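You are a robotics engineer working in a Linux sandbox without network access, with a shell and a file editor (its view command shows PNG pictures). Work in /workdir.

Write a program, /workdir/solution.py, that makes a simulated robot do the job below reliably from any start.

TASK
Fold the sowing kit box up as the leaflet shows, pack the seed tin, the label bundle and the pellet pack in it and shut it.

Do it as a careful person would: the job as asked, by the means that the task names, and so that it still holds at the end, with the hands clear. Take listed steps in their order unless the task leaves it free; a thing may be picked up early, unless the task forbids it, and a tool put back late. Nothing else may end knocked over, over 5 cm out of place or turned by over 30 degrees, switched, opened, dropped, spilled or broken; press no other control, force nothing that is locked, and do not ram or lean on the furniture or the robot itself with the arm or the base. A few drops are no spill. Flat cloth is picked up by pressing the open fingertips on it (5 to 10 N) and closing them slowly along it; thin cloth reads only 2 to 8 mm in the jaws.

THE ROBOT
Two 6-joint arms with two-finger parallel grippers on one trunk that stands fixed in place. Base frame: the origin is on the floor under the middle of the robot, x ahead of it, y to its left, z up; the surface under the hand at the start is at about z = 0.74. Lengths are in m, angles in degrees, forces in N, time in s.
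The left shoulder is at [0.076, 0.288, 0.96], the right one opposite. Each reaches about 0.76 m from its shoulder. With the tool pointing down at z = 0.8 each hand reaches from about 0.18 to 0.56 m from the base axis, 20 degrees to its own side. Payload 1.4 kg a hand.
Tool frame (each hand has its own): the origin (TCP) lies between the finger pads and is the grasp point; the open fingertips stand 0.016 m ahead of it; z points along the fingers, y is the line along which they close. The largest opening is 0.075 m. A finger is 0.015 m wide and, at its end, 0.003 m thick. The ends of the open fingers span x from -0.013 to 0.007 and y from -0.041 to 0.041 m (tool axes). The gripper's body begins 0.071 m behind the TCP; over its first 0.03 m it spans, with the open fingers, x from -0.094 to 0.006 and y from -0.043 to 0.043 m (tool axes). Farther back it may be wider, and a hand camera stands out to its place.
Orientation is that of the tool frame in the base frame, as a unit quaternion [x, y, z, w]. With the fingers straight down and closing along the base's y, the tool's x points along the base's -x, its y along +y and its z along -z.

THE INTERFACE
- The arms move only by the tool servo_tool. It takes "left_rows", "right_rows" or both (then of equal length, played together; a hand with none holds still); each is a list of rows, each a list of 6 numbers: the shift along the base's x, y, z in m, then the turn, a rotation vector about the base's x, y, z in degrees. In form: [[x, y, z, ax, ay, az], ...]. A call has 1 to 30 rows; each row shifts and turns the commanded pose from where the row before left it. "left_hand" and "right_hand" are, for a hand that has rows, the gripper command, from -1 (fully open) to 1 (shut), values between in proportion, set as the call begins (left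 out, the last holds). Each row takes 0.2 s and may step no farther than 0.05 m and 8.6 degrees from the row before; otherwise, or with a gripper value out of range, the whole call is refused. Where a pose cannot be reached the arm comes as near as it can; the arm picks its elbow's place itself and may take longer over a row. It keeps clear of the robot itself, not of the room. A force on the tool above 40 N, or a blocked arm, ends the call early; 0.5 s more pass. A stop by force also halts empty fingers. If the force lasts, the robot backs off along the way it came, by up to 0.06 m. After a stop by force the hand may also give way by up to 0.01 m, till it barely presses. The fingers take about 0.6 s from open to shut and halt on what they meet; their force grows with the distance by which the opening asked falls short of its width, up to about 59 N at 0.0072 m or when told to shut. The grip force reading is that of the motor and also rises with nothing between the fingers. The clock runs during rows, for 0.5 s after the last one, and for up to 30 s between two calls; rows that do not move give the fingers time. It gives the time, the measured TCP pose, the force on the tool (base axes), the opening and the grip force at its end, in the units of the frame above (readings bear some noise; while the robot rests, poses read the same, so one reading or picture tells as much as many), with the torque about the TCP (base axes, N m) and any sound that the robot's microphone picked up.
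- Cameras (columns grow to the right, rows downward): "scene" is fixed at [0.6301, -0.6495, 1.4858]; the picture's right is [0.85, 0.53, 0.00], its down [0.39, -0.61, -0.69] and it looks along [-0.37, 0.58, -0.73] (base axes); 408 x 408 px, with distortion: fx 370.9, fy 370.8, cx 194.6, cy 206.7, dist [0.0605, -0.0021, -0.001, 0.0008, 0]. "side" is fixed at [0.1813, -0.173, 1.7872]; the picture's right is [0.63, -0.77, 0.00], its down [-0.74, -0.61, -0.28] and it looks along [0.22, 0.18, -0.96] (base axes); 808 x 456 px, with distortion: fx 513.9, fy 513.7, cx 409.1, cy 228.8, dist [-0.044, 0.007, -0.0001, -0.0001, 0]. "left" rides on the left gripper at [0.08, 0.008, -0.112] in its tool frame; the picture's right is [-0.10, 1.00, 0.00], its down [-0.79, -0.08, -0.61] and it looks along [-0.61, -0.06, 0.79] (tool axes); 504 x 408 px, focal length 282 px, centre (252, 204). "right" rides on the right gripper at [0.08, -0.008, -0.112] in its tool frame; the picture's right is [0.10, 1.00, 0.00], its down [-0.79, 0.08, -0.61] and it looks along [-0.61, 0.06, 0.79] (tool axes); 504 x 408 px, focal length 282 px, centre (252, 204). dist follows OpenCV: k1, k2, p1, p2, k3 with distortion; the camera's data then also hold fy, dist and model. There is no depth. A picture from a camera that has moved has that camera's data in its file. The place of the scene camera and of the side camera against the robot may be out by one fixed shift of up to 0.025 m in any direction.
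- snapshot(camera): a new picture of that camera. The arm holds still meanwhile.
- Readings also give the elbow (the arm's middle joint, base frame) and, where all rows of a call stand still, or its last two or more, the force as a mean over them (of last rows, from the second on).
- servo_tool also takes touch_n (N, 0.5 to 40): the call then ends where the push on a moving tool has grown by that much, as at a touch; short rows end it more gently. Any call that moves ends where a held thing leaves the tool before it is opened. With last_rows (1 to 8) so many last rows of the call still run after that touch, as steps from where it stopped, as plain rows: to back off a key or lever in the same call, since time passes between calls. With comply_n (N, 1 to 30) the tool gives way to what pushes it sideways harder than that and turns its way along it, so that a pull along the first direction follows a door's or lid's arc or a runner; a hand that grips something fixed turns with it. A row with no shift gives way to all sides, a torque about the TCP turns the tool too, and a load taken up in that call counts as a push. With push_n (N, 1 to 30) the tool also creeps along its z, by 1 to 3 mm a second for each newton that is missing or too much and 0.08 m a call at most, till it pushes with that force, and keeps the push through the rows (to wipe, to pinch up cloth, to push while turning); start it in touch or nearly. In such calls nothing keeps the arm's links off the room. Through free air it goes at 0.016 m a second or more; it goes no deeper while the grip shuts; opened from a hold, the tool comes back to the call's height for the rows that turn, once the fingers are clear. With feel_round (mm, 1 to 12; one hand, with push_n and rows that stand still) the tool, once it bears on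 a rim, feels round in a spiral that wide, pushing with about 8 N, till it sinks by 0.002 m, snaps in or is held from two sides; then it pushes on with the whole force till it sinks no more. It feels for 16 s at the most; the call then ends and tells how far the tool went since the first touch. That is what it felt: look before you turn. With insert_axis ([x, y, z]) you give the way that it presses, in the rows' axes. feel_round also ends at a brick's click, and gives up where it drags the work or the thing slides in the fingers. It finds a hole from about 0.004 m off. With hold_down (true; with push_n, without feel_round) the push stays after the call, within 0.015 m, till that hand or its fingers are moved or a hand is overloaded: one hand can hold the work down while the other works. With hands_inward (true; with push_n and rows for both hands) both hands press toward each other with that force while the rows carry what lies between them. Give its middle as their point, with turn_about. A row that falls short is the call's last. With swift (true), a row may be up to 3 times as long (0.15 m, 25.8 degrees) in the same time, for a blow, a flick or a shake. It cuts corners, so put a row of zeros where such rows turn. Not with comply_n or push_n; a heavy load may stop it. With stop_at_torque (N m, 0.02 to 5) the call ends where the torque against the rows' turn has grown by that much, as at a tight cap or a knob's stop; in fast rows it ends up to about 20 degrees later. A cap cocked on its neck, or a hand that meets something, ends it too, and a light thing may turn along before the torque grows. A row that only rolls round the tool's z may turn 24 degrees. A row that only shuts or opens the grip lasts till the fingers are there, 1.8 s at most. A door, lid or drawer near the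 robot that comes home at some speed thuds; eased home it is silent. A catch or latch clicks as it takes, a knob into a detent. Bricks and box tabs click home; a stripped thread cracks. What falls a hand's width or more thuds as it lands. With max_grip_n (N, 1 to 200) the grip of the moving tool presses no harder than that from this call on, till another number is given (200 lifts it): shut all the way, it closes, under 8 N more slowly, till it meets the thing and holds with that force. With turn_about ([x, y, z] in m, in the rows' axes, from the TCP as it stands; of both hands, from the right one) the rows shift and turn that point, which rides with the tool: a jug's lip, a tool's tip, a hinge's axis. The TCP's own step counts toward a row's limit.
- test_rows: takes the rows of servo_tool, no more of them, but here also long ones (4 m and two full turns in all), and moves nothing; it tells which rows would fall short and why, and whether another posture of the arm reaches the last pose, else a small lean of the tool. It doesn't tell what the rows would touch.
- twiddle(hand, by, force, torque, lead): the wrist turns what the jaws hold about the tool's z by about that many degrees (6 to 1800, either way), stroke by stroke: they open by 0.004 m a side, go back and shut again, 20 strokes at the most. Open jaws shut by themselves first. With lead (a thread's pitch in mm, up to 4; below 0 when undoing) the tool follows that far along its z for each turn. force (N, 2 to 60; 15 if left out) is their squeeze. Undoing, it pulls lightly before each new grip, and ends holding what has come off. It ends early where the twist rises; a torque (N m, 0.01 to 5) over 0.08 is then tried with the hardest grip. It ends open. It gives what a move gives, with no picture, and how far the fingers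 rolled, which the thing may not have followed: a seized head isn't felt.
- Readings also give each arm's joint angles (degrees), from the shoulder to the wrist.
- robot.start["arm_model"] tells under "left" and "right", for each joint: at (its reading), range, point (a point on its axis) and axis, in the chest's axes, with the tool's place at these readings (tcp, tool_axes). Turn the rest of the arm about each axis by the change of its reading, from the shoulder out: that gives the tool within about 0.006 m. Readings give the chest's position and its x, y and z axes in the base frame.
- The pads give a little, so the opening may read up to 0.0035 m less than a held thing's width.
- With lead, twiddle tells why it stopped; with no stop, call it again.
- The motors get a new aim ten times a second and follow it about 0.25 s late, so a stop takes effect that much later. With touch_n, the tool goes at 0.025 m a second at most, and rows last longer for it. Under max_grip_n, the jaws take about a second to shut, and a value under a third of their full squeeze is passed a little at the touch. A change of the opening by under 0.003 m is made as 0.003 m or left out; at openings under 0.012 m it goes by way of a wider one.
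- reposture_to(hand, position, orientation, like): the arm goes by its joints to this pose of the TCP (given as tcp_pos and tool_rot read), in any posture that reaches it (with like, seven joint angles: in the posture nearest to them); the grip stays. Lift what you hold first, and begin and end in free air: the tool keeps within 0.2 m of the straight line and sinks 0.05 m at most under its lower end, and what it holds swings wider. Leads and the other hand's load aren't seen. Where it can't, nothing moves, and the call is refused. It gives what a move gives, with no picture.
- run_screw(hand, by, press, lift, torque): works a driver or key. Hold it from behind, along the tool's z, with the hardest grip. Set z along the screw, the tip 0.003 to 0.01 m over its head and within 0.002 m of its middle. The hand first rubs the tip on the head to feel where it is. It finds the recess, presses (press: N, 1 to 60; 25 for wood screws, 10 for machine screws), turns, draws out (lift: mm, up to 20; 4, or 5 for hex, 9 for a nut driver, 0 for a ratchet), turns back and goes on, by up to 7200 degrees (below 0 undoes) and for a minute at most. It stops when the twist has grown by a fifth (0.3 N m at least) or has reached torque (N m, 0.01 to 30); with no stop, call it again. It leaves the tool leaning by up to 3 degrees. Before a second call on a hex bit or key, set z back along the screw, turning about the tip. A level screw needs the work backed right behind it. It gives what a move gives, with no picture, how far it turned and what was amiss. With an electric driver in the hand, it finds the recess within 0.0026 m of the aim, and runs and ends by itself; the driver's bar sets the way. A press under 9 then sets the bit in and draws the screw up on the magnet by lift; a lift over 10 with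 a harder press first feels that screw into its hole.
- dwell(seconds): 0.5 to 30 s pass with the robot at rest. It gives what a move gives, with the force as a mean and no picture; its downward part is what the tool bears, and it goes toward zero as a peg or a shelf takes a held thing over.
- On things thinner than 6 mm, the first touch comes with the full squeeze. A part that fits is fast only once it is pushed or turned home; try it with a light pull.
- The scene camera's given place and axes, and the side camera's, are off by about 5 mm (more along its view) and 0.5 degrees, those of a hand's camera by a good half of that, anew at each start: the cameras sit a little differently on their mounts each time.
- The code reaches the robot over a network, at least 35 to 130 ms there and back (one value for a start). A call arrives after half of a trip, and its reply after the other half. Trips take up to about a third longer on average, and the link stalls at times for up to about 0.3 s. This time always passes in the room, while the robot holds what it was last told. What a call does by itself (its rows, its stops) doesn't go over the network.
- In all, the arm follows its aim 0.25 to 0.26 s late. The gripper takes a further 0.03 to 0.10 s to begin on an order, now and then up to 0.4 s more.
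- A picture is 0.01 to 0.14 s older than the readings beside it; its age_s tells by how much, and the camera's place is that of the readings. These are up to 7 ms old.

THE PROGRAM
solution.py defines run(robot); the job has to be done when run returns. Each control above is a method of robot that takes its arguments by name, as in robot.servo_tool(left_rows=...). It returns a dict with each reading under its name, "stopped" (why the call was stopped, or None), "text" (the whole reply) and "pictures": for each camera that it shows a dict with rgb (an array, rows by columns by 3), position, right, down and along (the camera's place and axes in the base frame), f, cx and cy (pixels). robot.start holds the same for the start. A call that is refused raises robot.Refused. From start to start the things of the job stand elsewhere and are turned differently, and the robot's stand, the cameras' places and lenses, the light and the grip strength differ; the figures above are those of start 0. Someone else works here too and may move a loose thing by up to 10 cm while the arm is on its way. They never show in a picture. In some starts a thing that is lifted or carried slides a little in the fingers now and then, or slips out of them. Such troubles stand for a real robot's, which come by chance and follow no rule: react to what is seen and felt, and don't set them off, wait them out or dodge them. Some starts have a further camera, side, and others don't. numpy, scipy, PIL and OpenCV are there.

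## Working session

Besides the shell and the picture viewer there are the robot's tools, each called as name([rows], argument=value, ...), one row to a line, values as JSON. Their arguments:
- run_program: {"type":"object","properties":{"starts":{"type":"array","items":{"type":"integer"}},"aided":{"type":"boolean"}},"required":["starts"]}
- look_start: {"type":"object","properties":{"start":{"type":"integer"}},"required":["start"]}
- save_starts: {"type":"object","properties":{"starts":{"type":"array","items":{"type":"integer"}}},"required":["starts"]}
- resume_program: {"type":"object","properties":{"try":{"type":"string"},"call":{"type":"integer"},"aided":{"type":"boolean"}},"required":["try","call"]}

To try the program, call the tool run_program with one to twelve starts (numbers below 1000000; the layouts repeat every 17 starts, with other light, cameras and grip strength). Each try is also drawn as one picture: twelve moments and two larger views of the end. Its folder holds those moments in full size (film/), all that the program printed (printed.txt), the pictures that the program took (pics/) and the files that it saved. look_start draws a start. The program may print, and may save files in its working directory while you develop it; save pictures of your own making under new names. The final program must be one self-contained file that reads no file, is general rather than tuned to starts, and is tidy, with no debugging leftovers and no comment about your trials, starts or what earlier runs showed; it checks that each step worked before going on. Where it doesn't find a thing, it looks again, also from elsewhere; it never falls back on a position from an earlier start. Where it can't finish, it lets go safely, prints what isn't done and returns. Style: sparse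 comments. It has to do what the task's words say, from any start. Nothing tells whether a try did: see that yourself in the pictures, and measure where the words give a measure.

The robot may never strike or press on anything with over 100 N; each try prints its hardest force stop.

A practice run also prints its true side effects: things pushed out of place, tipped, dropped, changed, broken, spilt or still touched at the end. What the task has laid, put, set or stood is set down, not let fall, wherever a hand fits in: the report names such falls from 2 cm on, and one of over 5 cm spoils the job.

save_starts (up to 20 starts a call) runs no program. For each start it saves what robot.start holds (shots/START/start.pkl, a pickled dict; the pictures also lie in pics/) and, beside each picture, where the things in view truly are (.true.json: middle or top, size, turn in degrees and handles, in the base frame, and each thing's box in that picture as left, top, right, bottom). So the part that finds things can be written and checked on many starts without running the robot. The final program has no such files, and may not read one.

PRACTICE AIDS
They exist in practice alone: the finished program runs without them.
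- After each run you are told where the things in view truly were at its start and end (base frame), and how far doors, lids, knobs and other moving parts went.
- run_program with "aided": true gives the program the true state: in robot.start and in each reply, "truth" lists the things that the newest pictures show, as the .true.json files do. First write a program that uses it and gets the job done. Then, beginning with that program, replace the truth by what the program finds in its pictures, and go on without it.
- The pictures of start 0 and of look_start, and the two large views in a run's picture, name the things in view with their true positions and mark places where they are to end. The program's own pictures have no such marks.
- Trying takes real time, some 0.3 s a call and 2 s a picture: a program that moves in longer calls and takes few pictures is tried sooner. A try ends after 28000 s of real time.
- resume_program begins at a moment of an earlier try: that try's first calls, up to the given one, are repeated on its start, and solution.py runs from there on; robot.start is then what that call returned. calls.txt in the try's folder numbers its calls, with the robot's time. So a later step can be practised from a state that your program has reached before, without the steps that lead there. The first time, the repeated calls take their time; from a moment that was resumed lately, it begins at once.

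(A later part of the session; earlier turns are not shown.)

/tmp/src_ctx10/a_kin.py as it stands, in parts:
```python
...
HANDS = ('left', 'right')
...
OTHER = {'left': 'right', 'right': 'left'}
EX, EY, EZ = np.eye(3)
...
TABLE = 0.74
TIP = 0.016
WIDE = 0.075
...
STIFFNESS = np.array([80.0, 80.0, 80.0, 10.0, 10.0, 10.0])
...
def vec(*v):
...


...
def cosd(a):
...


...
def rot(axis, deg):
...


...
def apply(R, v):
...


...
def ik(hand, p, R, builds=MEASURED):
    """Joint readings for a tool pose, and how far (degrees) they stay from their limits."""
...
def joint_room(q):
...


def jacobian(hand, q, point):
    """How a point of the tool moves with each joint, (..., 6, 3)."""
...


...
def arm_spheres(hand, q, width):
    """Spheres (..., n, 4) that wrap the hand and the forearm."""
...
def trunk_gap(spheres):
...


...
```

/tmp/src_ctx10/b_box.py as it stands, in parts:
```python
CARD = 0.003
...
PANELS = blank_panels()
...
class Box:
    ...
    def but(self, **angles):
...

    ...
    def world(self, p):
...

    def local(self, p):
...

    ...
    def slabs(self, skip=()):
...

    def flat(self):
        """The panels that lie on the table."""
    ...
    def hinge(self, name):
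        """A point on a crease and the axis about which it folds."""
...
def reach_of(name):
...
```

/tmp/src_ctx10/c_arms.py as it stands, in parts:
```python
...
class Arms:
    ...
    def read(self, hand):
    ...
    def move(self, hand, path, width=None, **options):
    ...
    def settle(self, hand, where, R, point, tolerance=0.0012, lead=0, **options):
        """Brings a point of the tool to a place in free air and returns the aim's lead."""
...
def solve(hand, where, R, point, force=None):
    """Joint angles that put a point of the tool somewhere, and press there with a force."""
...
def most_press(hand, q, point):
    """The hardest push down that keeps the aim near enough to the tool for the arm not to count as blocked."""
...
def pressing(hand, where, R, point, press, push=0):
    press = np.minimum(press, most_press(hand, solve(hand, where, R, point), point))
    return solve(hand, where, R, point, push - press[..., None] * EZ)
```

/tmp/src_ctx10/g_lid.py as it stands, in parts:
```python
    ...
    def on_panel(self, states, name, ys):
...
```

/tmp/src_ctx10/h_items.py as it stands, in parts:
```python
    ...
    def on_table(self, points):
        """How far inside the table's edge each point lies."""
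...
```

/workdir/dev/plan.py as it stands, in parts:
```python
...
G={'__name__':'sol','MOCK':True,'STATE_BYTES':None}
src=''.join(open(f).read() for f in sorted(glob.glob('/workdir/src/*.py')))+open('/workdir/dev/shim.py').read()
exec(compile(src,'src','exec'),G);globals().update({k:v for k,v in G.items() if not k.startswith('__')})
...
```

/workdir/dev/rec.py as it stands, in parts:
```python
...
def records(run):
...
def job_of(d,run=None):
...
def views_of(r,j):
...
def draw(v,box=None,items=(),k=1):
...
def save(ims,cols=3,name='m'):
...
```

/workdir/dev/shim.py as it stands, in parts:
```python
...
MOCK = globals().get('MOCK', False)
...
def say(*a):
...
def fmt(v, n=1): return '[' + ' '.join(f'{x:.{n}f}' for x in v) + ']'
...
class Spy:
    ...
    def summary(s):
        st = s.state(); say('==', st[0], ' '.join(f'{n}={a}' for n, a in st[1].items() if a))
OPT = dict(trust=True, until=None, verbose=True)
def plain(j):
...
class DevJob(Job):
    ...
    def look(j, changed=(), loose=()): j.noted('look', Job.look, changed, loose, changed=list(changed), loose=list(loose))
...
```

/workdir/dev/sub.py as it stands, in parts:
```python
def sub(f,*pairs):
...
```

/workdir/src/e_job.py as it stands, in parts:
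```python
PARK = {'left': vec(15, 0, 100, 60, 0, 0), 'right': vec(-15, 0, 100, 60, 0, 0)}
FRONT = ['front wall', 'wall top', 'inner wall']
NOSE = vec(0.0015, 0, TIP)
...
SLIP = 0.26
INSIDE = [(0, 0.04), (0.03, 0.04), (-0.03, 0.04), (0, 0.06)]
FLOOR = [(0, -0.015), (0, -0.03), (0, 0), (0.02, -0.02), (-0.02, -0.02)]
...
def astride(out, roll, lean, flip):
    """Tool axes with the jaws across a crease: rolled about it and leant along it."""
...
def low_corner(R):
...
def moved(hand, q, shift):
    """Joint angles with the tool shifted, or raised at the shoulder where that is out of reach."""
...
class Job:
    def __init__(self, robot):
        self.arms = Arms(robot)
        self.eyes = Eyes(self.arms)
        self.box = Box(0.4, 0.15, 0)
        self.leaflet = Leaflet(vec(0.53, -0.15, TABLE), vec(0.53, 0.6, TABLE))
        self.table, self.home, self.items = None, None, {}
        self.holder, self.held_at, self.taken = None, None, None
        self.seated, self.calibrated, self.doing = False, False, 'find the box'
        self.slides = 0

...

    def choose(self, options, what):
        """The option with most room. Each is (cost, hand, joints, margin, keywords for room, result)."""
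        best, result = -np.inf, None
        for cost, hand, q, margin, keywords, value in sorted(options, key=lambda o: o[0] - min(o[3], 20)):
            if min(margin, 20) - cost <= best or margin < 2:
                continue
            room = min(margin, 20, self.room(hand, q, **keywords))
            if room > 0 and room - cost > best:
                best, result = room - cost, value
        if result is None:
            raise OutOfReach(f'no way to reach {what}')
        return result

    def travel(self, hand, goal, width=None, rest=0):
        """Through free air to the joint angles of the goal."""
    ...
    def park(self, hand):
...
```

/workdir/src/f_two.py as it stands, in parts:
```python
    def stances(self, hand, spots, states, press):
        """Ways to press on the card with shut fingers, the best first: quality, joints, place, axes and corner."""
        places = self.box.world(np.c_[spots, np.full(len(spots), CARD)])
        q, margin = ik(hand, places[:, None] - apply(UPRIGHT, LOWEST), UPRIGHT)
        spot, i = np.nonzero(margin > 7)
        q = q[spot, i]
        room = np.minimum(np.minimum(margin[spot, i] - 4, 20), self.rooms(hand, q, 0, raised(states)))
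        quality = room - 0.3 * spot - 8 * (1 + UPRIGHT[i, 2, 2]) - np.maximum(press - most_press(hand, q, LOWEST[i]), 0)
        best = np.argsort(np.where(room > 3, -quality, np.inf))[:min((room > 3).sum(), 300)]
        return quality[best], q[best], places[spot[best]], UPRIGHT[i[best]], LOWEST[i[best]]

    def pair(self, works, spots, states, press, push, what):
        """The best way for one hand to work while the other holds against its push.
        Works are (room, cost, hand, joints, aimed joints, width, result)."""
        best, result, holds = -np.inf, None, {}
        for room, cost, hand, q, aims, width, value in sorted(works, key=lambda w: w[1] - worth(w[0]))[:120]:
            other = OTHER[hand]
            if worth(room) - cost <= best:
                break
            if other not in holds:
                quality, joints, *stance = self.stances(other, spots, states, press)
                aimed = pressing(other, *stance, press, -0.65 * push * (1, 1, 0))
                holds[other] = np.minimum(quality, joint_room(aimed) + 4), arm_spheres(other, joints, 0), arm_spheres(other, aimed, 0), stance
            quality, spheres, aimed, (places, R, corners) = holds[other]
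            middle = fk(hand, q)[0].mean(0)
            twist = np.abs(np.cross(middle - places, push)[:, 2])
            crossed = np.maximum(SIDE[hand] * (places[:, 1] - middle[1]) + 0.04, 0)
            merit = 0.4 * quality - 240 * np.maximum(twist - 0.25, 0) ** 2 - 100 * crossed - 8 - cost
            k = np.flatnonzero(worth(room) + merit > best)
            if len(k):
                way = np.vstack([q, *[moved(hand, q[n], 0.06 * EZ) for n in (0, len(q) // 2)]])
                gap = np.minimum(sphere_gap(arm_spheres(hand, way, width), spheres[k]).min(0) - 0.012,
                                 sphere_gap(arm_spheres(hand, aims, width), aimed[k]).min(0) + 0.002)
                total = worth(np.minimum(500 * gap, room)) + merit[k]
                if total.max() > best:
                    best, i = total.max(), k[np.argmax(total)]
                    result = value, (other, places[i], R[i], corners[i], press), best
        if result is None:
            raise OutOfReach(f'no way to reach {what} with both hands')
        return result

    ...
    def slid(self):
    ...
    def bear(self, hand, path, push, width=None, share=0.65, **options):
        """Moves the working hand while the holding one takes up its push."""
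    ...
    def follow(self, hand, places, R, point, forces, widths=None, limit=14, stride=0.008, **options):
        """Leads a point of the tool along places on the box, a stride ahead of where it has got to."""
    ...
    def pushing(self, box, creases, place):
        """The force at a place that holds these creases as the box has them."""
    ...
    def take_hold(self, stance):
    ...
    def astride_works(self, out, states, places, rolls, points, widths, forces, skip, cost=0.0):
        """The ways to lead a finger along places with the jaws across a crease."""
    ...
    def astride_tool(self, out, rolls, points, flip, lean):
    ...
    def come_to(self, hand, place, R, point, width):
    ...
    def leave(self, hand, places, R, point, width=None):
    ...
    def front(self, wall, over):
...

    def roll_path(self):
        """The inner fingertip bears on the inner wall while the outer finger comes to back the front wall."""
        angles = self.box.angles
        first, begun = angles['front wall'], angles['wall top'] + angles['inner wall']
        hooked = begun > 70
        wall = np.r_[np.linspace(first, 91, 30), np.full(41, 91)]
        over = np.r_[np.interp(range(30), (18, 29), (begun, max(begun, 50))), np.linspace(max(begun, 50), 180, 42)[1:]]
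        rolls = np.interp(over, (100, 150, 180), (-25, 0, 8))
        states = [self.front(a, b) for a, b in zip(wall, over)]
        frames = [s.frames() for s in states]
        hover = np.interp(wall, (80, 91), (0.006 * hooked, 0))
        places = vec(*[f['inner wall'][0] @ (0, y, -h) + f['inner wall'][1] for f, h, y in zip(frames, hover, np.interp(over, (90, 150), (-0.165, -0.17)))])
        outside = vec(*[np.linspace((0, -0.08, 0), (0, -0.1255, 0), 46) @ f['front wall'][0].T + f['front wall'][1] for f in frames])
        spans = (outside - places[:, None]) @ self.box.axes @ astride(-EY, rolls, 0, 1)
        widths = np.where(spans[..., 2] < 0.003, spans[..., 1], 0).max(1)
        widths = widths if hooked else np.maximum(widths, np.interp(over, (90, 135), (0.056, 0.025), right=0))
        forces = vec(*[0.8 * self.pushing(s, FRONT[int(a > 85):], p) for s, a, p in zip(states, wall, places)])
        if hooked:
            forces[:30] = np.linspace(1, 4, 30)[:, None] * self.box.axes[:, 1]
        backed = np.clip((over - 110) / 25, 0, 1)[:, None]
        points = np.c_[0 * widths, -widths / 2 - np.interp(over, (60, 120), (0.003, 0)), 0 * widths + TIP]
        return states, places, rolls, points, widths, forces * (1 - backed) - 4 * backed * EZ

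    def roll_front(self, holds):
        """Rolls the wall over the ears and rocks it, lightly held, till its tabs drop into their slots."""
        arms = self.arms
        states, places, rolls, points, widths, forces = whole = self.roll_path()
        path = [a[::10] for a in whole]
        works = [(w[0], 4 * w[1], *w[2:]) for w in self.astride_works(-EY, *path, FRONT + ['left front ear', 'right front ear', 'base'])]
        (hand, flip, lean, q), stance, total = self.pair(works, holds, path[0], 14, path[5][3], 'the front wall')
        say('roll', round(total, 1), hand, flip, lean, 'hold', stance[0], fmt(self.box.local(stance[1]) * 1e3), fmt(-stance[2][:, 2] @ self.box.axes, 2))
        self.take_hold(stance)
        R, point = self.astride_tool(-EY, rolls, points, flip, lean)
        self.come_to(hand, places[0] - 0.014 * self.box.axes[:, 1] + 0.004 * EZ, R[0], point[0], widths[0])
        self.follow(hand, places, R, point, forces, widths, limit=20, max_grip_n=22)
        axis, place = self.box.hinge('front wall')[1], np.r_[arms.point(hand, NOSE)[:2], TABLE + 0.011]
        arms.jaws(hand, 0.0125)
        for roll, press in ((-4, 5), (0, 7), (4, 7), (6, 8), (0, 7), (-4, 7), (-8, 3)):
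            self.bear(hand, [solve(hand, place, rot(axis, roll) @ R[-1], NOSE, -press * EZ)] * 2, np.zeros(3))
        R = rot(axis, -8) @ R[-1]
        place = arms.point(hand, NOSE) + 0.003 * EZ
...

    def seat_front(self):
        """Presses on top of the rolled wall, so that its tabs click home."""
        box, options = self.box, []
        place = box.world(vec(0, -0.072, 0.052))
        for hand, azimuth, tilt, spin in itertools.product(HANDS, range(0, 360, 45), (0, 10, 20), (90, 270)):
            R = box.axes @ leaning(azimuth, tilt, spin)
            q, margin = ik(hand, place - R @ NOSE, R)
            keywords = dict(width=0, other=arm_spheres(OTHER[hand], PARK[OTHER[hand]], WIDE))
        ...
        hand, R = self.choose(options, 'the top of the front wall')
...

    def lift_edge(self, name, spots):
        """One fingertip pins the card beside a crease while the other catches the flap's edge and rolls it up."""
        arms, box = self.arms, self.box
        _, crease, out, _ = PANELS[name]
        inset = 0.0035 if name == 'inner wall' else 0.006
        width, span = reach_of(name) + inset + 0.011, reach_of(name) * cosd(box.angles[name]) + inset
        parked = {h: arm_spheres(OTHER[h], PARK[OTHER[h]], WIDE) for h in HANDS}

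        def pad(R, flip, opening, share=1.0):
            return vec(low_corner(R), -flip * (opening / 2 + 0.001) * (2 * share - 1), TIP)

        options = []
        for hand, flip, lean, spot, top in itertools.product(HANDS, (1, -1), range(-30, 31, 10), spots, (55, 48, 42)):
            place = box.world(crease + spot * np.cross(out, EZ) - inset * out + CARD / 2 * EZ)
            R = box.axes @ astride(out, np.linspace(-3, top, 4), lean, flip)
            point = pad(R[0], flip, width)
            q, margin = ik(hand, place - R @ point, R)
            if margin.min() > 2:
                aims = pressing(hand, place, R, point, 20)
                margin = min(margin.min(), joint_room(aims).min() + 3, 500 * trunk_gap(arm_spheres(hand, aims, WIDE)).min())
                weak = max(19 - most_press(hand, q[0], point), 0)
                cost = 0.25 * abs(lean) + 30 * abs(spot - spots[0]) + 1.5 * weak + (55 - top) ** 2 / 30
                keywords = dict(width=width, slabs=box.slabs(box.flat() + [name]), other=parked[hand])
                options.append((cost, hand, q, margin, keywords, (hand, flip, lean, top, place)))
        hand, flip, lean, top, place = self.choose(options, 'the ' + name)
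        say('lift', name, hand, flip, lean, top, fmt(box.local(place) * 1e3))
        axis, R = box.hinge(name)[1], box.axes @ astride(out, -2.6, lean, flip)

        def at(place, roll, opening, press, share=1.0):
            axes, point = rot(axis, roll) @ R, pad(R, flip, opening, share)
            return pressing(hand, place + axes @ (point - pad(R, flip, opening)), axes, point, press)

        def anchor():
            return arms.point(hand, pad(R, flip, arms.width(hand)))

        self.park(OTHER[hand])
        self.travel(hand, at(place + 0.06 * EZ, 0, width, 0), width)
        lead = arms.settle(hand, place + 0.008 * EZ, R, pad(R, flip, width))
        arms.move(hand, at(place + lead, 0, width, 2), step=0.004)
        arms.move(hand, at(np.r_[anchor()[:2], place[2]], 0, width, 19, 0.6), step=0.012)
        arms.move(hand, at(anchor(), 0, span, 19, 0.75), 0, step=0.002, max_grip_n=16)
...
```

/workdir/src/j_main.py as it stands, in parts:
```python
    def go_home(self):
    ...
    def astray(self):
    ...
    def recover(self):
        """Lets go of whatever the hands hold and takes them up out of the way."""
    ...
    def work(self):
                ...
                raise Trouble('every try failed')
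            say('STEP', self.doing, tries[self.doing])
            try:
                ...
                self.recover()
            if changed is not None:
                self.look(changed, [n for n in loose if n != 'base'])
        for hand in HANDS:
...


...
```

```bash
cd /workdir; ./oe 063_start4 | sed -n '/STEP roll the front wall over the ears 1/,/^LOOK/p' | sed 's/ff .*felt/felt/' | cut -c1-190 | sed -n '8,50p'; sed -n 1,75p src/a_kin.py
```

```text
#593 R[2 -176 114] w56 f[1 -1 0]
#594 R[3 -175 57] w56 f[-1 1 -1]
#595 R[2 -175 57] w56 f[-1 0 -1]
#596 R[0 -173 58] w56 f[-1 0 0]  box 444 -44 3.8
#597 L[-32 43 3] w0 f[0 1 -12] R[2 -160 53] w56 f[0 0 -1] | err 0 0 [0 2 5] felt [0.7 0.2 -0.4]
#598 L[-33 43 3] w0 f[-1 0 -14] R[0 -150 59] w56 f[0 1 0] FW=49 LFE=82 RFE=83 | err 4 3 [1 0 5] felt [0.9 -1.2 1.5]
#599 L[-32 44 3] w0 f[-1 1 -13] R[1 -144 68] w56 f[-3 1 2] FW=54 LFE=83 RS=84 | err 7 7 [2 1 -1] slid [1 1 0] felt [0.9 -1.4 1.4]
#600 L[-32 44 3] w0 f[0 1 -14] R[1 -132 73] w56 f[1 0 1] FW=62 LFE=85 RFE=85 | err 11 12 [1 -2 -2] slid [1 1 0] felt [1 -1.4 1.9]
#601 L[-32 44 3] w0 f[0 1 -12] R[3 -120 79] w56 f[0 0 1] FW=70 WT=2 IW=22 LFE=86 RS=83 RFE=86 | err 16 17 [-1 -3 -6] slid [0 1 0] felt [1 -0.8 1.6]
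#602 L[-33 43 3] w0 f[-1 1 -13] R[3 -107 79] w56 f[0 1 0] FW=76 WT=3 IW=25 LFE=87 RFE=87 | err 20 21 [-1 -4 -5] felt [1 -0.2 0.7]
#603 L[-33 43 3] w0 f[-1 1 -9] R[4 -94 76] w56 f[0 1 -2] FW=84 WT=4 IW=26 LFE=89 RFE=88 | err 24 24 [-3 -2 -3] felt [0.7 0.4 -1.2]
#604 L[-33 42 3] w0 f[-1 0 -13] R[3 -96 62] w56 f[-1 1 -2] FW=86 WT=5 IW=30 RFE=89 | err 27 25 [-2 10 8] felt [0.5 0.3 -2.8]
#605 L[-33 43 3] w0 f[0 -1 -14] R[3 -91 61] w55 f[-1 1 -2] FW=91 WT=6 IW=29 LFE=90 RFE=90 | err 28 27 [-1 8 7] felt [0.3 0.7 -2.1]
#606 L[-32 43 3] w0 f[0 0 -11] R[3 -88 59] w55 f[-1 2 -3] WT=9 IW=34 LFE=91 RFE=91 | err 30 28 [-1 10 6] felt [0 1.4 -2.4]
#607 L[-33 42 3] w0 f[0 0 -12] R[2 -86 57] w55 f[1 4 -3] WT=11 IW=37 LS=83 LFE=92 RFE=92 | err 32 31 [-1 9 5] slid [0 -1 0] felt [-0.1 2.3 -3.2]
#608 L[-32 42 3] w0 f[1 -1 -12] R[2 -83 54] w56 f[-1 2 -6] WT=14 IW=45 LFE=95 RFE=94 | err 36 34 [0 10 1] slid [0 -1 0] felt [0.1 2.6 -5.0]
#609 L[-33 41 3] w0 f[-1 -1 -10] R[2 -79 50] w55 f[-1 4 -6] FW=92 WT=22 IW=47 LFE=106 RFE=104 | err 39 38 [-1 8 0] slid [0 -1 0] felt [0.2 3.6 -5.8]
#610 L[-32 41 4] w0 f[0 -1 -11] R[2 -73 43] w52 f[-1 4 -6] WT=44 LFE=107 RS=82 RFE=105 | err 43 43 [-1 5 0] slid [0 -2 0] felt [0 3.4 -5.6]
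#611 L[-32 41 4] w0 f[-1 -1 -13] R[2 -64 45] w41 f[-2 2 -6] WT=47 IW=46 LFE=105 RS=83 | err 48 44 [0 1 -9] slid [1 -2 0] felt [0 2.7 -7.2]
#612 L[-32 41 4] w0 f[-1 0 -13] R[2 -64 45] w41 f[1 5 -10] | err 49 44 [0 1 -9] slid [0 -1 0] felt [0.2 3.8 -9.6]
#613 L[-32 41 4] w0 f[-1 -2 -12] R[2 -63 44] w41 f[2 6 -13] | err 49 45 [0 0 -8] slid [0 -2 0] felt [0.5 5 -12.0]
#614 L[-32 40 4] w0 f[0 -2 -12] R[2 -63 43] w41 f[0 8 -16] WT=48 | err 50 45 [0 -1 -9] slid [1 -2 0] felt [0.7 5.7 -14.7]
#615 L[-32 40 4] w0 f[-1 -3 -11] R[2 -63 43] w41 f[0 9 -18] IW=47 LS=84 RS=84 | err 50 46 [0 0 -8] slid [1 -3 0] felt [0.9 6.4 -16.6]
#616 L[-32 40 4] w0 f[0 -3 -13] R[2 -62 43] w38 f[1 8 -18] WT=49 IW=48 RFE=104 box 444 -44 3.9 | err 51 46 [1 -2 -9] slid [1 -3 0] felt [1 7.3 -19.0]
#617 L[-32 40 4] w0 f[-1 -5 -11] R[2 -62 42] w38 f[1 8 -17] | err 51 46 [1 -3 -9] slid [1 -3 0] felt [1 7.3 -18.8]
#618 R[2 -66 38] w13 f[0 7 -17] FW=90 WT=42 IW=110 LS=86 LFE=91 RS=86 RFE=91 box 444 -43 3.9
#619 R[2 -66 37] w13 f[0 7 -16] FW=91 WT=43
#620 L[-32 42 3] w0 f[0 0 -13] R[2 -69 34] w13 f[1 2 -13] FW=90 WT=50 IW=114 LS=87 RS=87
#621 L[-32 42 3] w0 f[0 0 -13] R[2 -71 14] w13 f[0 2 -8] WT=56 IW=121 LS=88 LFE=90 RS=88 RFE=90
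#622 L[-27 38 11] w0 f[-1 0 0] R[1 -71 21] w13 f[3 1 -1] IW=120 BW=2 box 445 -42 3.2 tilt2 stopped in row 2 (right hand): the held thing left the tool; the commanded pose is now the measured
#623 L[-30 38 7] w0 f[-1 0 0] R[1 -73 17] w12 f[-2 1 -1] FW=91 WT=58 IW=121 BW=1 box 445 -40 3.1 tilt1 stopped in row 1 (right hand): the held thing left the tool; the commanded pose is now 
#624 L[-32 40 3] w0 f[-1 -1 -12] R[2 -72 13] w12 f[0 6 -8] WT=59 IW=120 BW=0 box 444 -38 3.7
#625 L[-32 39 4] w0 f[1 -1 -14] R[2 -72 15] w12 f[-1 6 -9] IW=121 BW=1 box 444 -37 4.0 tilt1
#626 L[-32 39 3] w0 f[0 0 -12] R[3 -72 13] w10 f[-5 2 -6] BW=0 box 444 -37 4.1
#627 L[-32 39 3] w0 f[1 0 -13] R[2 -71 5] w13 f[0 1 -3] FW=90 WT=56 IW=120
#628 L[-32 39 3] w0 f[1 -1 -12] R[2 -71 5] w13 f[1 0 -1] IW=119
#629 R[2 -71 6] w13 f[-2 -2 2] WT=55
#630 R[2 -69 7] w35 f[0 -1 0] FW=88 WT=48 IW=107 RFE=89 box 444 -37 4.0
#631 R[2 -69 7] w35 f[0 -1 -1]
#632 R[6 -65 57] w35 f[-1 -1 -1] FW=51 WT=34 IW=75 LFE=86 LBE=70 RS=86 RFE=84 box 441 -38 2.8 stopped in row 6 (left hand): the force on the tool passed its limit at 40 N (the readings are f
TROUBLE stopped in row 6 (left hand): the force on the tool passed its limit at 40 N (the readings are from after the stop); the commanded pose is now the measured one
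#633 L[-26 38 8] w0 f[0 0 0] RS=85
#634 L[-57 44 93] w0 f[0 0 1]
import collections
import contextlib
import functools
import itertools
import re

import cv2
import numpy as np
from scipy.spatial import ConvexHull
from scipy.spatial.distance import cdist
from scipy.spatial.transform import Rotation as Rot

HANDS = ('left', 'right')
SIDE = {'left': 1, 'right': -1}
OTHER = {'left': 'right', 'right': 'left'}
EX, EY, EZ = np.eye(3)
DOWN = np.diag([-1.0, 1.0, -1.0])
TABLE = 0.74
TIP = 0.016
WIDE = 0.075
WRIST = np.array([0.044, 0.0, 0.1663])
LIMITS = np.array([[-148, 148], [-88, 118], [2, 175], [-88, 88], [-88, 88], [-118, 118]])
STIFFNESS = np.array([80.0, 80.0, 80.0, 10.0, 10.0, 10.0])

# An arm's build: the place and axes of its shoulder, and what its joints truly are where they read zero.
NOMINAL = {hand: (np.array([0.06, 0.3 * SIDE[hand], 0.96]), np.eye(3), np.zeros(6)) for hand in HANDS}
MEASURED = dict(NOMINAL)


def vec(*v):
    return np.array(v, float)


def unit(v):
    v = np.asarray(v, float)
    return v / np.linalg.norm(v, axis=-1, keepdims=True)


def sind(a):
    return np.sin(np.radians(a))


def cosd(a):
    return np.cos(np.radians(a))


def wrap(a, period=360):
    return (a + period / 2) % period - period / 2


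def grid(*values):
    return np.array(list(itertools.product(*values)), float).T


def rot(axis, deg):
    x, y, z = axis
    k = np.array([[0, -z, y], [z, 0, -x], [-y, x, 0]], float)
    a = np.asarray(deg, float)[..., None, None]
    return np.eye(3) + sind(a) * k + (1 - cosd(a)) * (k @ k)


def rotvec(R):
    return Rot.from_matrix(R).as_rotvec(degrees=True)


def apply(R, v):
    return (R @ np.asarray(v, float)[..., None])[..., 0]


def shoulder(hand):
    return MEASURED[hand][0]


def chain(hand, q, builds=MEASURED):
    """Tool position and axes, joint points and joint axes for joint readings q (..., 6)."""
```

```bash
cd /workdir; python - <<'P'
import sys; sys.path.insert(0,'dev')
from sub import sub
s=open('src/f_two.py').read()
a=s.index("    def roll_path(self):"); b=s.index("    def seat_front(self):")
s=s[:a]+'''    def roll_path(self):
        """The inner fingertip bears on the inner wall while the outer finger comes to back the front wall.
        A wall that is curled already is first pushed upright by the outer finger."""
        angles, axes = self.box.angles, self.box.axes
        first, begun = angles['front wall'], angles['wall top'] + angles['inner wall']
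        curled = begun > 75
        bent = min(begun, 125) if curled else max(begun + 22, 50)
        over = np.r_[np.interp(range(30), (18, 29), (min(begun, bent), bent)), np.linspace(bent, 150, 32)[1:]]
        wall = np.interp(over, (55, 85, 125, 145), (91, 85, 85, 89))
        wall[:30] = np.linspace(first, wall[29], 30)
        rolls = np.interp(over, (100, 150), (-25, 0))
        states = [self.front(a, b) for a, b in zip(wall, over)]
        places = self.on_panel(states, 'inner wall', np.interp(over, (90, 150), (-0.165, -0.17)))
        jaws = axes @ astride(-EY, rolls, 0, 1)
        outside = np.stack([self.on_panel(states, 'front wall', 0 * wall + y) for y in np.linspace(-0.08, -0.1255, 24)], 1)
        spans = (outside - places[:, None]) @ jaws
        widths = np.where(spans[..., 2] < 0.003, spans[..., 1], 0).max(1)
        forces = vec(*[0.8 * self.pushing(s, FRONT[int(k > 26):], p) for k, (s, p) in enumerate(zip(states, places))])
        backed = np.clip((over - 110) / 25, 0, 1)[:, None]
        forces = forces * (1 - backed) - 4 * backed * EZ
        if curled:
            tips = self.on_panel(states, 'front wall', 0 * wall - 0.115)
            share = np.interp(range(61), (29, 40), (1, 0))
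            places += share[:, None] * (tips - WIDE * jaws[..., 1] - places)
            forces += share[:, None] * (vec(*[0.8 * self.pushing(s, FRONT[:1], p) for s, p in zip(states, tips)]) - forces)
            widths += share * (WIDE - widths)
        else:
            widths = np.maximum(widths, np.interp(over, (90, 135), (0.056, 0.03), right=0))
        points = np.c_[0 * widths, -widths / 2 - np.interp(over, (60, 120), (0.003, 0)), 0 * widths + TIP]
        return (states, places, rolls, points, widths, forces), over

    def roll_front(self, holds):
        """Rolls the wall over the ears, squeezes it shut and rocks it, lightly held, till its tabs drop into their slots."""
        arms, box = self.arms, self.box
        whole, over = self.roll_path()
        _, places, rolls, points, widths, forces = whole
        path = [a[::10] for a in whole]
        works = [(w[0], 4 * w[1], *w[2:]) for w in self.astride_works(-EY, *path, FRONT + ['left front ear', 'right front ear', 'base'])]
        (hand, flip, lean, q), stance, total = self.pair(works, holds, path[0], 14, path[5][3], 'the front wall')
        say('roll', round(total, 1), hand, flip, lean, 'hold', stance[0], fmt(self.box.local(stance[1]) * 1e3), fmt(-stance[2][:, 2] @ self.box.axes, 2))
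        self.take_hold(stance)
        R, point = self.astride_tool(-EY, rolls, points, flip, lean)
        self.come_to(hand, places[0] - 0.014 * box.axes[:, 1] + 0.004 * EZ, R[0], point[0], widths[0])
        at = self.follow(hand, places, R, point, forces, widths, limit=11, max_grip_n=22)
        if over[at] < 118:
            back = np.arange(at, -1, -5)
            self.leave(hand, places[back], R[back], point[back], WIDE)
            return
        axis, R = box.hinge('front wall')[1], R[-1]
        place = box.world(vec(0, -0.0732, min(arms.point(hand, NOSE)[2] - TABLE, 0.022))) + self.slid()
        self.bear(hand, [solve(hand, place, R, NOSE, -2 * EZ)] * 5, np.zeros(3), 0, max_grip_n=50)
        say('  squeezed', round(arms.jaws(hand, 0, 50) * 1e3, 1))
        place = np.r_[arms.point(hand, NOSE)[:2], TABLE + 0.011]
        arms.jaws(hand, 0.0125)
        for roll, press in ((4, 5), (8, 7), (12, 7), (14, 8), (8, 7), (4, 7), (0, 3)):
            self.bear(hand, [solve(hand, place, rot(axis, roll) @ R, NOSE, -press * EZ)] * 2, np.zeros(3))
        place = arms.point(hand, NOSE) + 0.003 * EZ
        arms.move(hand, solve(hand, place, R, NOSE))
        arms.jaws(hand, 0.06)
        arms.move(hand, [solve(hand, place + h * EZ, rot(axis, roll) @ R, NOSE) for h, roll in ((0.03, 0), (0.08, -15))], step=0.015)
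        self.box, self.seated = box.but(front_wall=90, wall_top=78, inner_wall=102), False

'''+s[b:]
a=s.index("    def lift_edge(self")
s=s[:a]+'''    def lift_edge(self, name, spots):
        """One fingertip pins the card at a crease while the other catches the flap's edge and rolls it up."""
        arms, box = self.arms, self.box
        _, crease, out, _ = PANELS[name]
        inset, reach = 0.003, reach_of(name)
        width, span = reach + inset + 0.012, reach * cosd(box.angles[name]) - 0.005
        parked = {h: arm_spheres(OTHER[h], PARK[OTHER[h]], WIDE) for h in HANDS}

        def pad(R, flip, opening, share=1.0):
            return vec(low_corner(R), -flip * (opening / 2 + 0.001) * (2 * share - 1), TIP)

        options = []
        for hand, flip, lean, spot, top in itertools.product(HANDS, (1, -1), range(-30, 31, 10), spots, (55, 48, 42)):
            place = box.world(crease + spot * np.cross(out, EZ) - inset * out + CARD / 2 * EZ)
            R = box.axes @ astride(out, np.linspace(-3, top, 4), lean, flip)
            point = pad(R[0], flip, width)
            q, margin = ik(hand, place - R @ point, R)
            if margin.min() > 2 and self.on_table(place) > 0.016:
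                aims = pressing(hand, place, R, point, 20)
                margin = min(margin.min(), joint_room(aims).min() + 3, 500 * trunk_gap(arm_spheres(hand, aims, WIDE)).min())
                weak = max(19 - most_press(hand, q[0], point), 0)
                cost = 0.25 * abs(lean) + 30 * abs(spot - spots[0]) + 1.5 * weak + (55 - top) ** 2 / 30
                keywords = dict(width=width, slabs=box.slabs(box.flat() + [name]), other=parked[hand])
                options.append((cost, hand, q, margin, keywords, (hand, flip, lean, top, place)))
        hand, flip, lean, top, place = self.choose(options, 'the ' + name)
        top = PEAK or top
        say('lift', name, hand, flip, lean, top, fmt(box.local(place) * 1e3))
        axis, R = box.hinge(name)[1], box.axes @ astride(out, -2.6, lean, flip)

        def at(place, roll, opening, press, share=1.0):
            axes, point = rot(axis, roll) @ R, pad(R, flip, opening, share)
            return pressing(hand, place + axes @ (point - pad(R, flip, opening)), axes, point, press)

        def anchor():
            return arms.point(hand, pad(R, flip, arms.width(hand)))

        self.park(OTHER[hand])
        self.travel(hand, at(place + 0.06 * EZ, 0, width, 0), width)
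        lead = arms.settle(hand, place + 0.008 * EZ, R, pad(R, flip, width))
        arms.move(hand, at(place + lead, 0, width, 2), step=0.004)
        arms.move(hand, at(np.r_[anchor()[:2], place[2]], 0, width, 19, 0.6), step=0.012)
        place = np.r_[anchor()[:2], place[2]] + 0.004 * box.axes @ out
        arms.move(hand, [at(place, 0, span, 19, 0.7)] * 3, span, step=0.003, max_grip_n=26)
        say('  closed', round(arms.width(hand) * 1e3, 1), round(arms.reading[hand + '_grip_force']), 'asked', round(span * 1e3, 1))
        arms.move(hand, [at(anchor(), 0, span, 19, 0.85)] * 3, 0, max_grip_n=15)
        held = arms.width(hand)
        say('  shut', round(held * 1e3, 1), round(arms.reading[hand + '_grip_force']))
        place, roll = anchor(), (top + 3) * (held > span - 0.009)
        arms.move(hand, [at(place, a, held, 19) for a in np.linspace(0, roll, 14)[1:]])
        say('  rolled', round(arms.width(hand) * 1e3, 1), round(arms.reading[hand + '_grip_force']), 'ANGLE', TRUTH(self, name))
        arms.move(hand, at(anchor(), roll, width, 5), width, step=0.003, max_grip_n=200)
        place = anchor() - 0.004 * box.axes @ out
        arms.move(hand, [at(place + h * EZ, roll * share, width, 0) for h, share in ((0.006, 1), (0.012, 0.6), (0.03, 0.2), (0.07, 0))])
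        self.box = box.bent({name: 17})
'''
s=s.replace("way = np.vstack([q, *[moved(hand, q[n], 0.06 * EZ) for n in (0, len(q) // 2)]])","way = np.vstack([q, *[moved(hand, q[n], 0.06 * EZ) for n in (0, len(q) // 2)]])")
open('src/f_two.py','w').write(s)
sub('src/c_arms.py', """    press = np.minimum(press, most_press(hand, solve(hand, where, R, point), point))
    return solve(hand, where, R, point, push - press[..., None] * EZ)""",
"""    q = solve(hand, where, R, point)
    J = jacobian(hand, q, point)
    give = apply(J, push - np.minimum(press, most_press(hand, q, point))[..., None] * EZ) / STIFFNESS
    return q + np.degrees(give) / np.maximum(np.linalg.norm((J * give[..., None]).sum(-2), axis=-1, keepdims=True) / 0.087, 1)""")
sub('src/e_job.py', "INSIDE = [(0, 0.04), (0.03, 0.04), (-0.03, 0.04), (0, 0.06)]", "INSIDE = [(0, 0.04), (0.03, 0.04), (-0.03, 0.04), (0, 0.025)]",
"self.slides = 0", "self.slides, self.attempt, self.dice = 0, 1, np.random.default_rng(0)",
"""        best, result = -np.inf, None
        for cost, hand, q, margin, keywords, value in sorted(options""", """        best, result = -np.inf, None
        options = [(cost + self.whim(), *rest) for cost, *rest in options]
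        for cost, hand, q, margin, keywords, value in sorted(options""",
"""    def choose(self, options, what):""", """    def whim(self):
        \"\"\"A cost that makes a new try go about it in another way.\"\"\"
        return self.dice.uniform(0, 4 * min(self.attempt - 1, 3))

    def choose(self, options, what):""",
"""        best, result, holds = -np.inf, None, {}
""", """        best, result, holds = -np.inf, None, {}
        works = [(room, cost + self.whim(), *rest) for room, cost, *rest in works]
""",
"spot, i = np.nonzero(margin > 7)", "spot, i = np.nonzero((margin > 7) & (self.on_table(places) > 0.015)[:, None])")
sub('src/j_main.py', "            say('STEP'", "            self.attempt = 1 if self.slides else tries[self.doing]\n            say('STEP'",
"            if changed is not None:\n", "            self.attempt = 1\n            if changed is not None:\n")
sub('dev/shim.py', "OPT = dict(", "PEAK = None\ndef TRUTH(j, name):\n    t = j.spy.truth\n    return round(t[name]['now'] + (t['wall top']['now'] if name == 'inner wall' else 0), 1) if name in t else '?'\nOPT = dict(")
P
cat > dev/t14.py <<'P'
def run(robot):
    global PEAK
    OPT.update(until='lift the', verbose=False)
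    job=DevJob(robot)
    try: job.work()
    except Stop: pass
    except Trouble as e: say('FAILED',e); return
    spy=job.spy
    for name,spots in (('left side',[0,.03,-.03]),('right side',[0,.03,-.03]),('inner wall',[0,.02,-.02]),('left lid wing',[.013,-.012]),('right lid wing',[-.013,.012]),('lid flap',[0,.02,-.02])):
        for k,PEAK in enumerate((12,12,None)):
            job.attempt=(3,4,1)[k]
            try: job.lift_edge(name,spots)
            except OutOfReach as e: say('REACH',e)
            except Trouble as e: say('TROUBLE',e); job.recover()
            if not MOCK: job.box=spy.box()
            job.attempt=1
            if job.astray()>2:
                try: job.go_home(); job.look()
                except Trouble as e: say('TROUBLE',e); job.recover()
        spy.summary()
P
python - <<'P'
import sys; sys.path.insert(0,'/workdir/dev')
from rec import *
r=[x for x in records('063_start8') if x['kind']=='hover'][3]
j=job_of(r['before']); V=views_of(r,j)
print(r['before']['items'])
save([draw(V[0],None,j.items.values(),2)],1)
P
grep -n "def spot" -A62 src/d_eyes.py
```

```text
{'seed tin': (array([0.5772, 0.1186, 0.74  ]), np.float64(20.5)), 'label bundle': (array([ 0.3998, -0.2847,  0.74  ]), np.float64(8.0)), 'pellet pack': (array([ 0.2945, -0.0384,  0.74  ]), np.float64(160.0))}
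329:    def spot(self, views, name, box, allowed):
330-        """Finds a thing by its colour and fits its outline, or returns None."""
331-        evidence, seeds, best = [v.evidence(name, box) for v in views], [], (0.45, None)
332-        for view in views:
333-            _, _, stats, centres = cv2.connectedComponentsWithStats(cv2.dilate(view.keys[name].astype('u1'), np.ones((3, 3))))
334-            for place in view.ground(centres[1:][stats[1:, 4] > 40] + 0.5, TABLE + 0.014):
335-                if allowed(place) and all(np.linalg.norm(place - s) > 0.02 for s in seeds):
336-                    seeds.append(place)
337-        for x, y, _ in seeds:
338-            z = TABLE + CARD * (slab_gap(vec((x, y, TABLE)), box.slabs()) < 0.002)
339-
340-            def fits(pose):
341-                item = Item(name, (*pose[:2], z), pose[2])
342-                return [sum(masked(image, v.project(item.points(share))) for share, image in e) for v, e in zip(views, evidence)]
343-
344-            pose = max((vec(x, y, a) for a in range(0, 180, 15)), key=lambda p: sum(fits(p)))
345-            moves = np.r_[[[0, 0, 0]], np.eye(3), -np.eye(3)] * (1, 1, 1000)
346-            for step in np.repeat((0.008, 0.004, 0.002, 0.001, 0.0005), 3):
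347-                pose = max(pose + step * moves, key=lambda p: sum(fits(p)))
348-            item = Item(name, (*pose[:2], z), pose[2])
349-            areas = [cv2.contourArea(cv2.convexHull(v.project(item.points()).astype('f4'))) for v in views]
350-            best = max(best, ((np.array(fits(pose)) / (np.array(areas) + 50)).max(), item), key=lambda b: b[0])
351-        return best[1]
352-
353-
354-def plan_view(views, step=0.004):
355-    """The table's plane in cells, and for each view which of them look like table, card or paper, and which it sees."""
356-    x, y = np.meshgrid(np.arange(0.1, 0.95, step), np.arange(-0.7, 0.7, step), indexing='ij')
357-    cells = np.dstack([x, y, 0 * x + TABLE])
358-    return cells, [np.moveaxis(sample(np.dstack([v.table, v.brown, v.white, v.free]).astype('f4'), v.project(cells)) > 0.5, 2, 0) for v in views]
359-
360-
361-def find_table(views, box):
362-    """Half-planes that bound the part of the table top that was seen."""
363-    cells, layers = plan_view(views)
364-    votes = sum(2.0 * table - seen for table, _, _, seen in layers)
365-    top = cv2.morphologyEx((votes > 0).astype('u1'), cv2.MORPH_OPEN, np.ones((5, 5)))
366-    top |= slab_gap(cells[..., None, :], box.slabs()) < 0.012
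367-    _, labels, stats, _ = cv2.connectedComponentsWithStats(top)
368-    inside = (labels == 1 + np.argmax(stats[1:, 4])) & (votes > 0)
369-    return ConvexHull(cells[inside][:, :2]).equations
370-
371-
372-def find_leaflet(views):
373-    """The leaflet's foot is the nearest long line along which the table gives way to white paper."""
374-    cells, layers = plan_view(views)
375-    foot = np.any([table[:-5] & table[1:-4] & ~table[2:-3] & white[4:-1] & white[5:] for table, _, white, _ in layers], axis=0)
376-    points, lines = cells[2:-3][foot], []
377-    for angle in np.arange(-40, 40.5, 1):
378-        across, along = (points @ rot(EZ, angle))[:, :2].T
379-        for offset in np.arange(0.35, 0.9, 0.003):
380-            on = np.unique(np.round(along[np.abs(across - offset) < 0.005] / 0.004)) * 0.004
381-            run = max(np.split(on, np.flatnonzero(np.diff(on) > 0.05) + 1), key=len)
382-            if len(run) > 30:
383-                ends = vec((offset, run[0], TABLE), (offset, max(run[-1], run[0] + LEAFLET_WIDTH), TABLE)) @ rot(EZ, angle).T
384-                lines.append((len(run), ends))
385-    if lines:
386-        nearest = min(ends[:, 0].mean() for _, ends in lines)
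387-        return Leaflet(*max((line for line in lines if line[1][:, 0].mean() < nearest + 0.06), key=lambda line: line[0])[1])Traceback (most recent call last):
  File "<stdin>", line 132, in <module>
  File "/workdir/dev/sub.py", line 4, in sub
    assert s.count(a)==1,(f,a,s.count(a))
           ^^^^^^^^^^^^^
AssertionError: ('src/e_job.py', '        best, result, holds = -np.inf, None, {}\n', 0)
```

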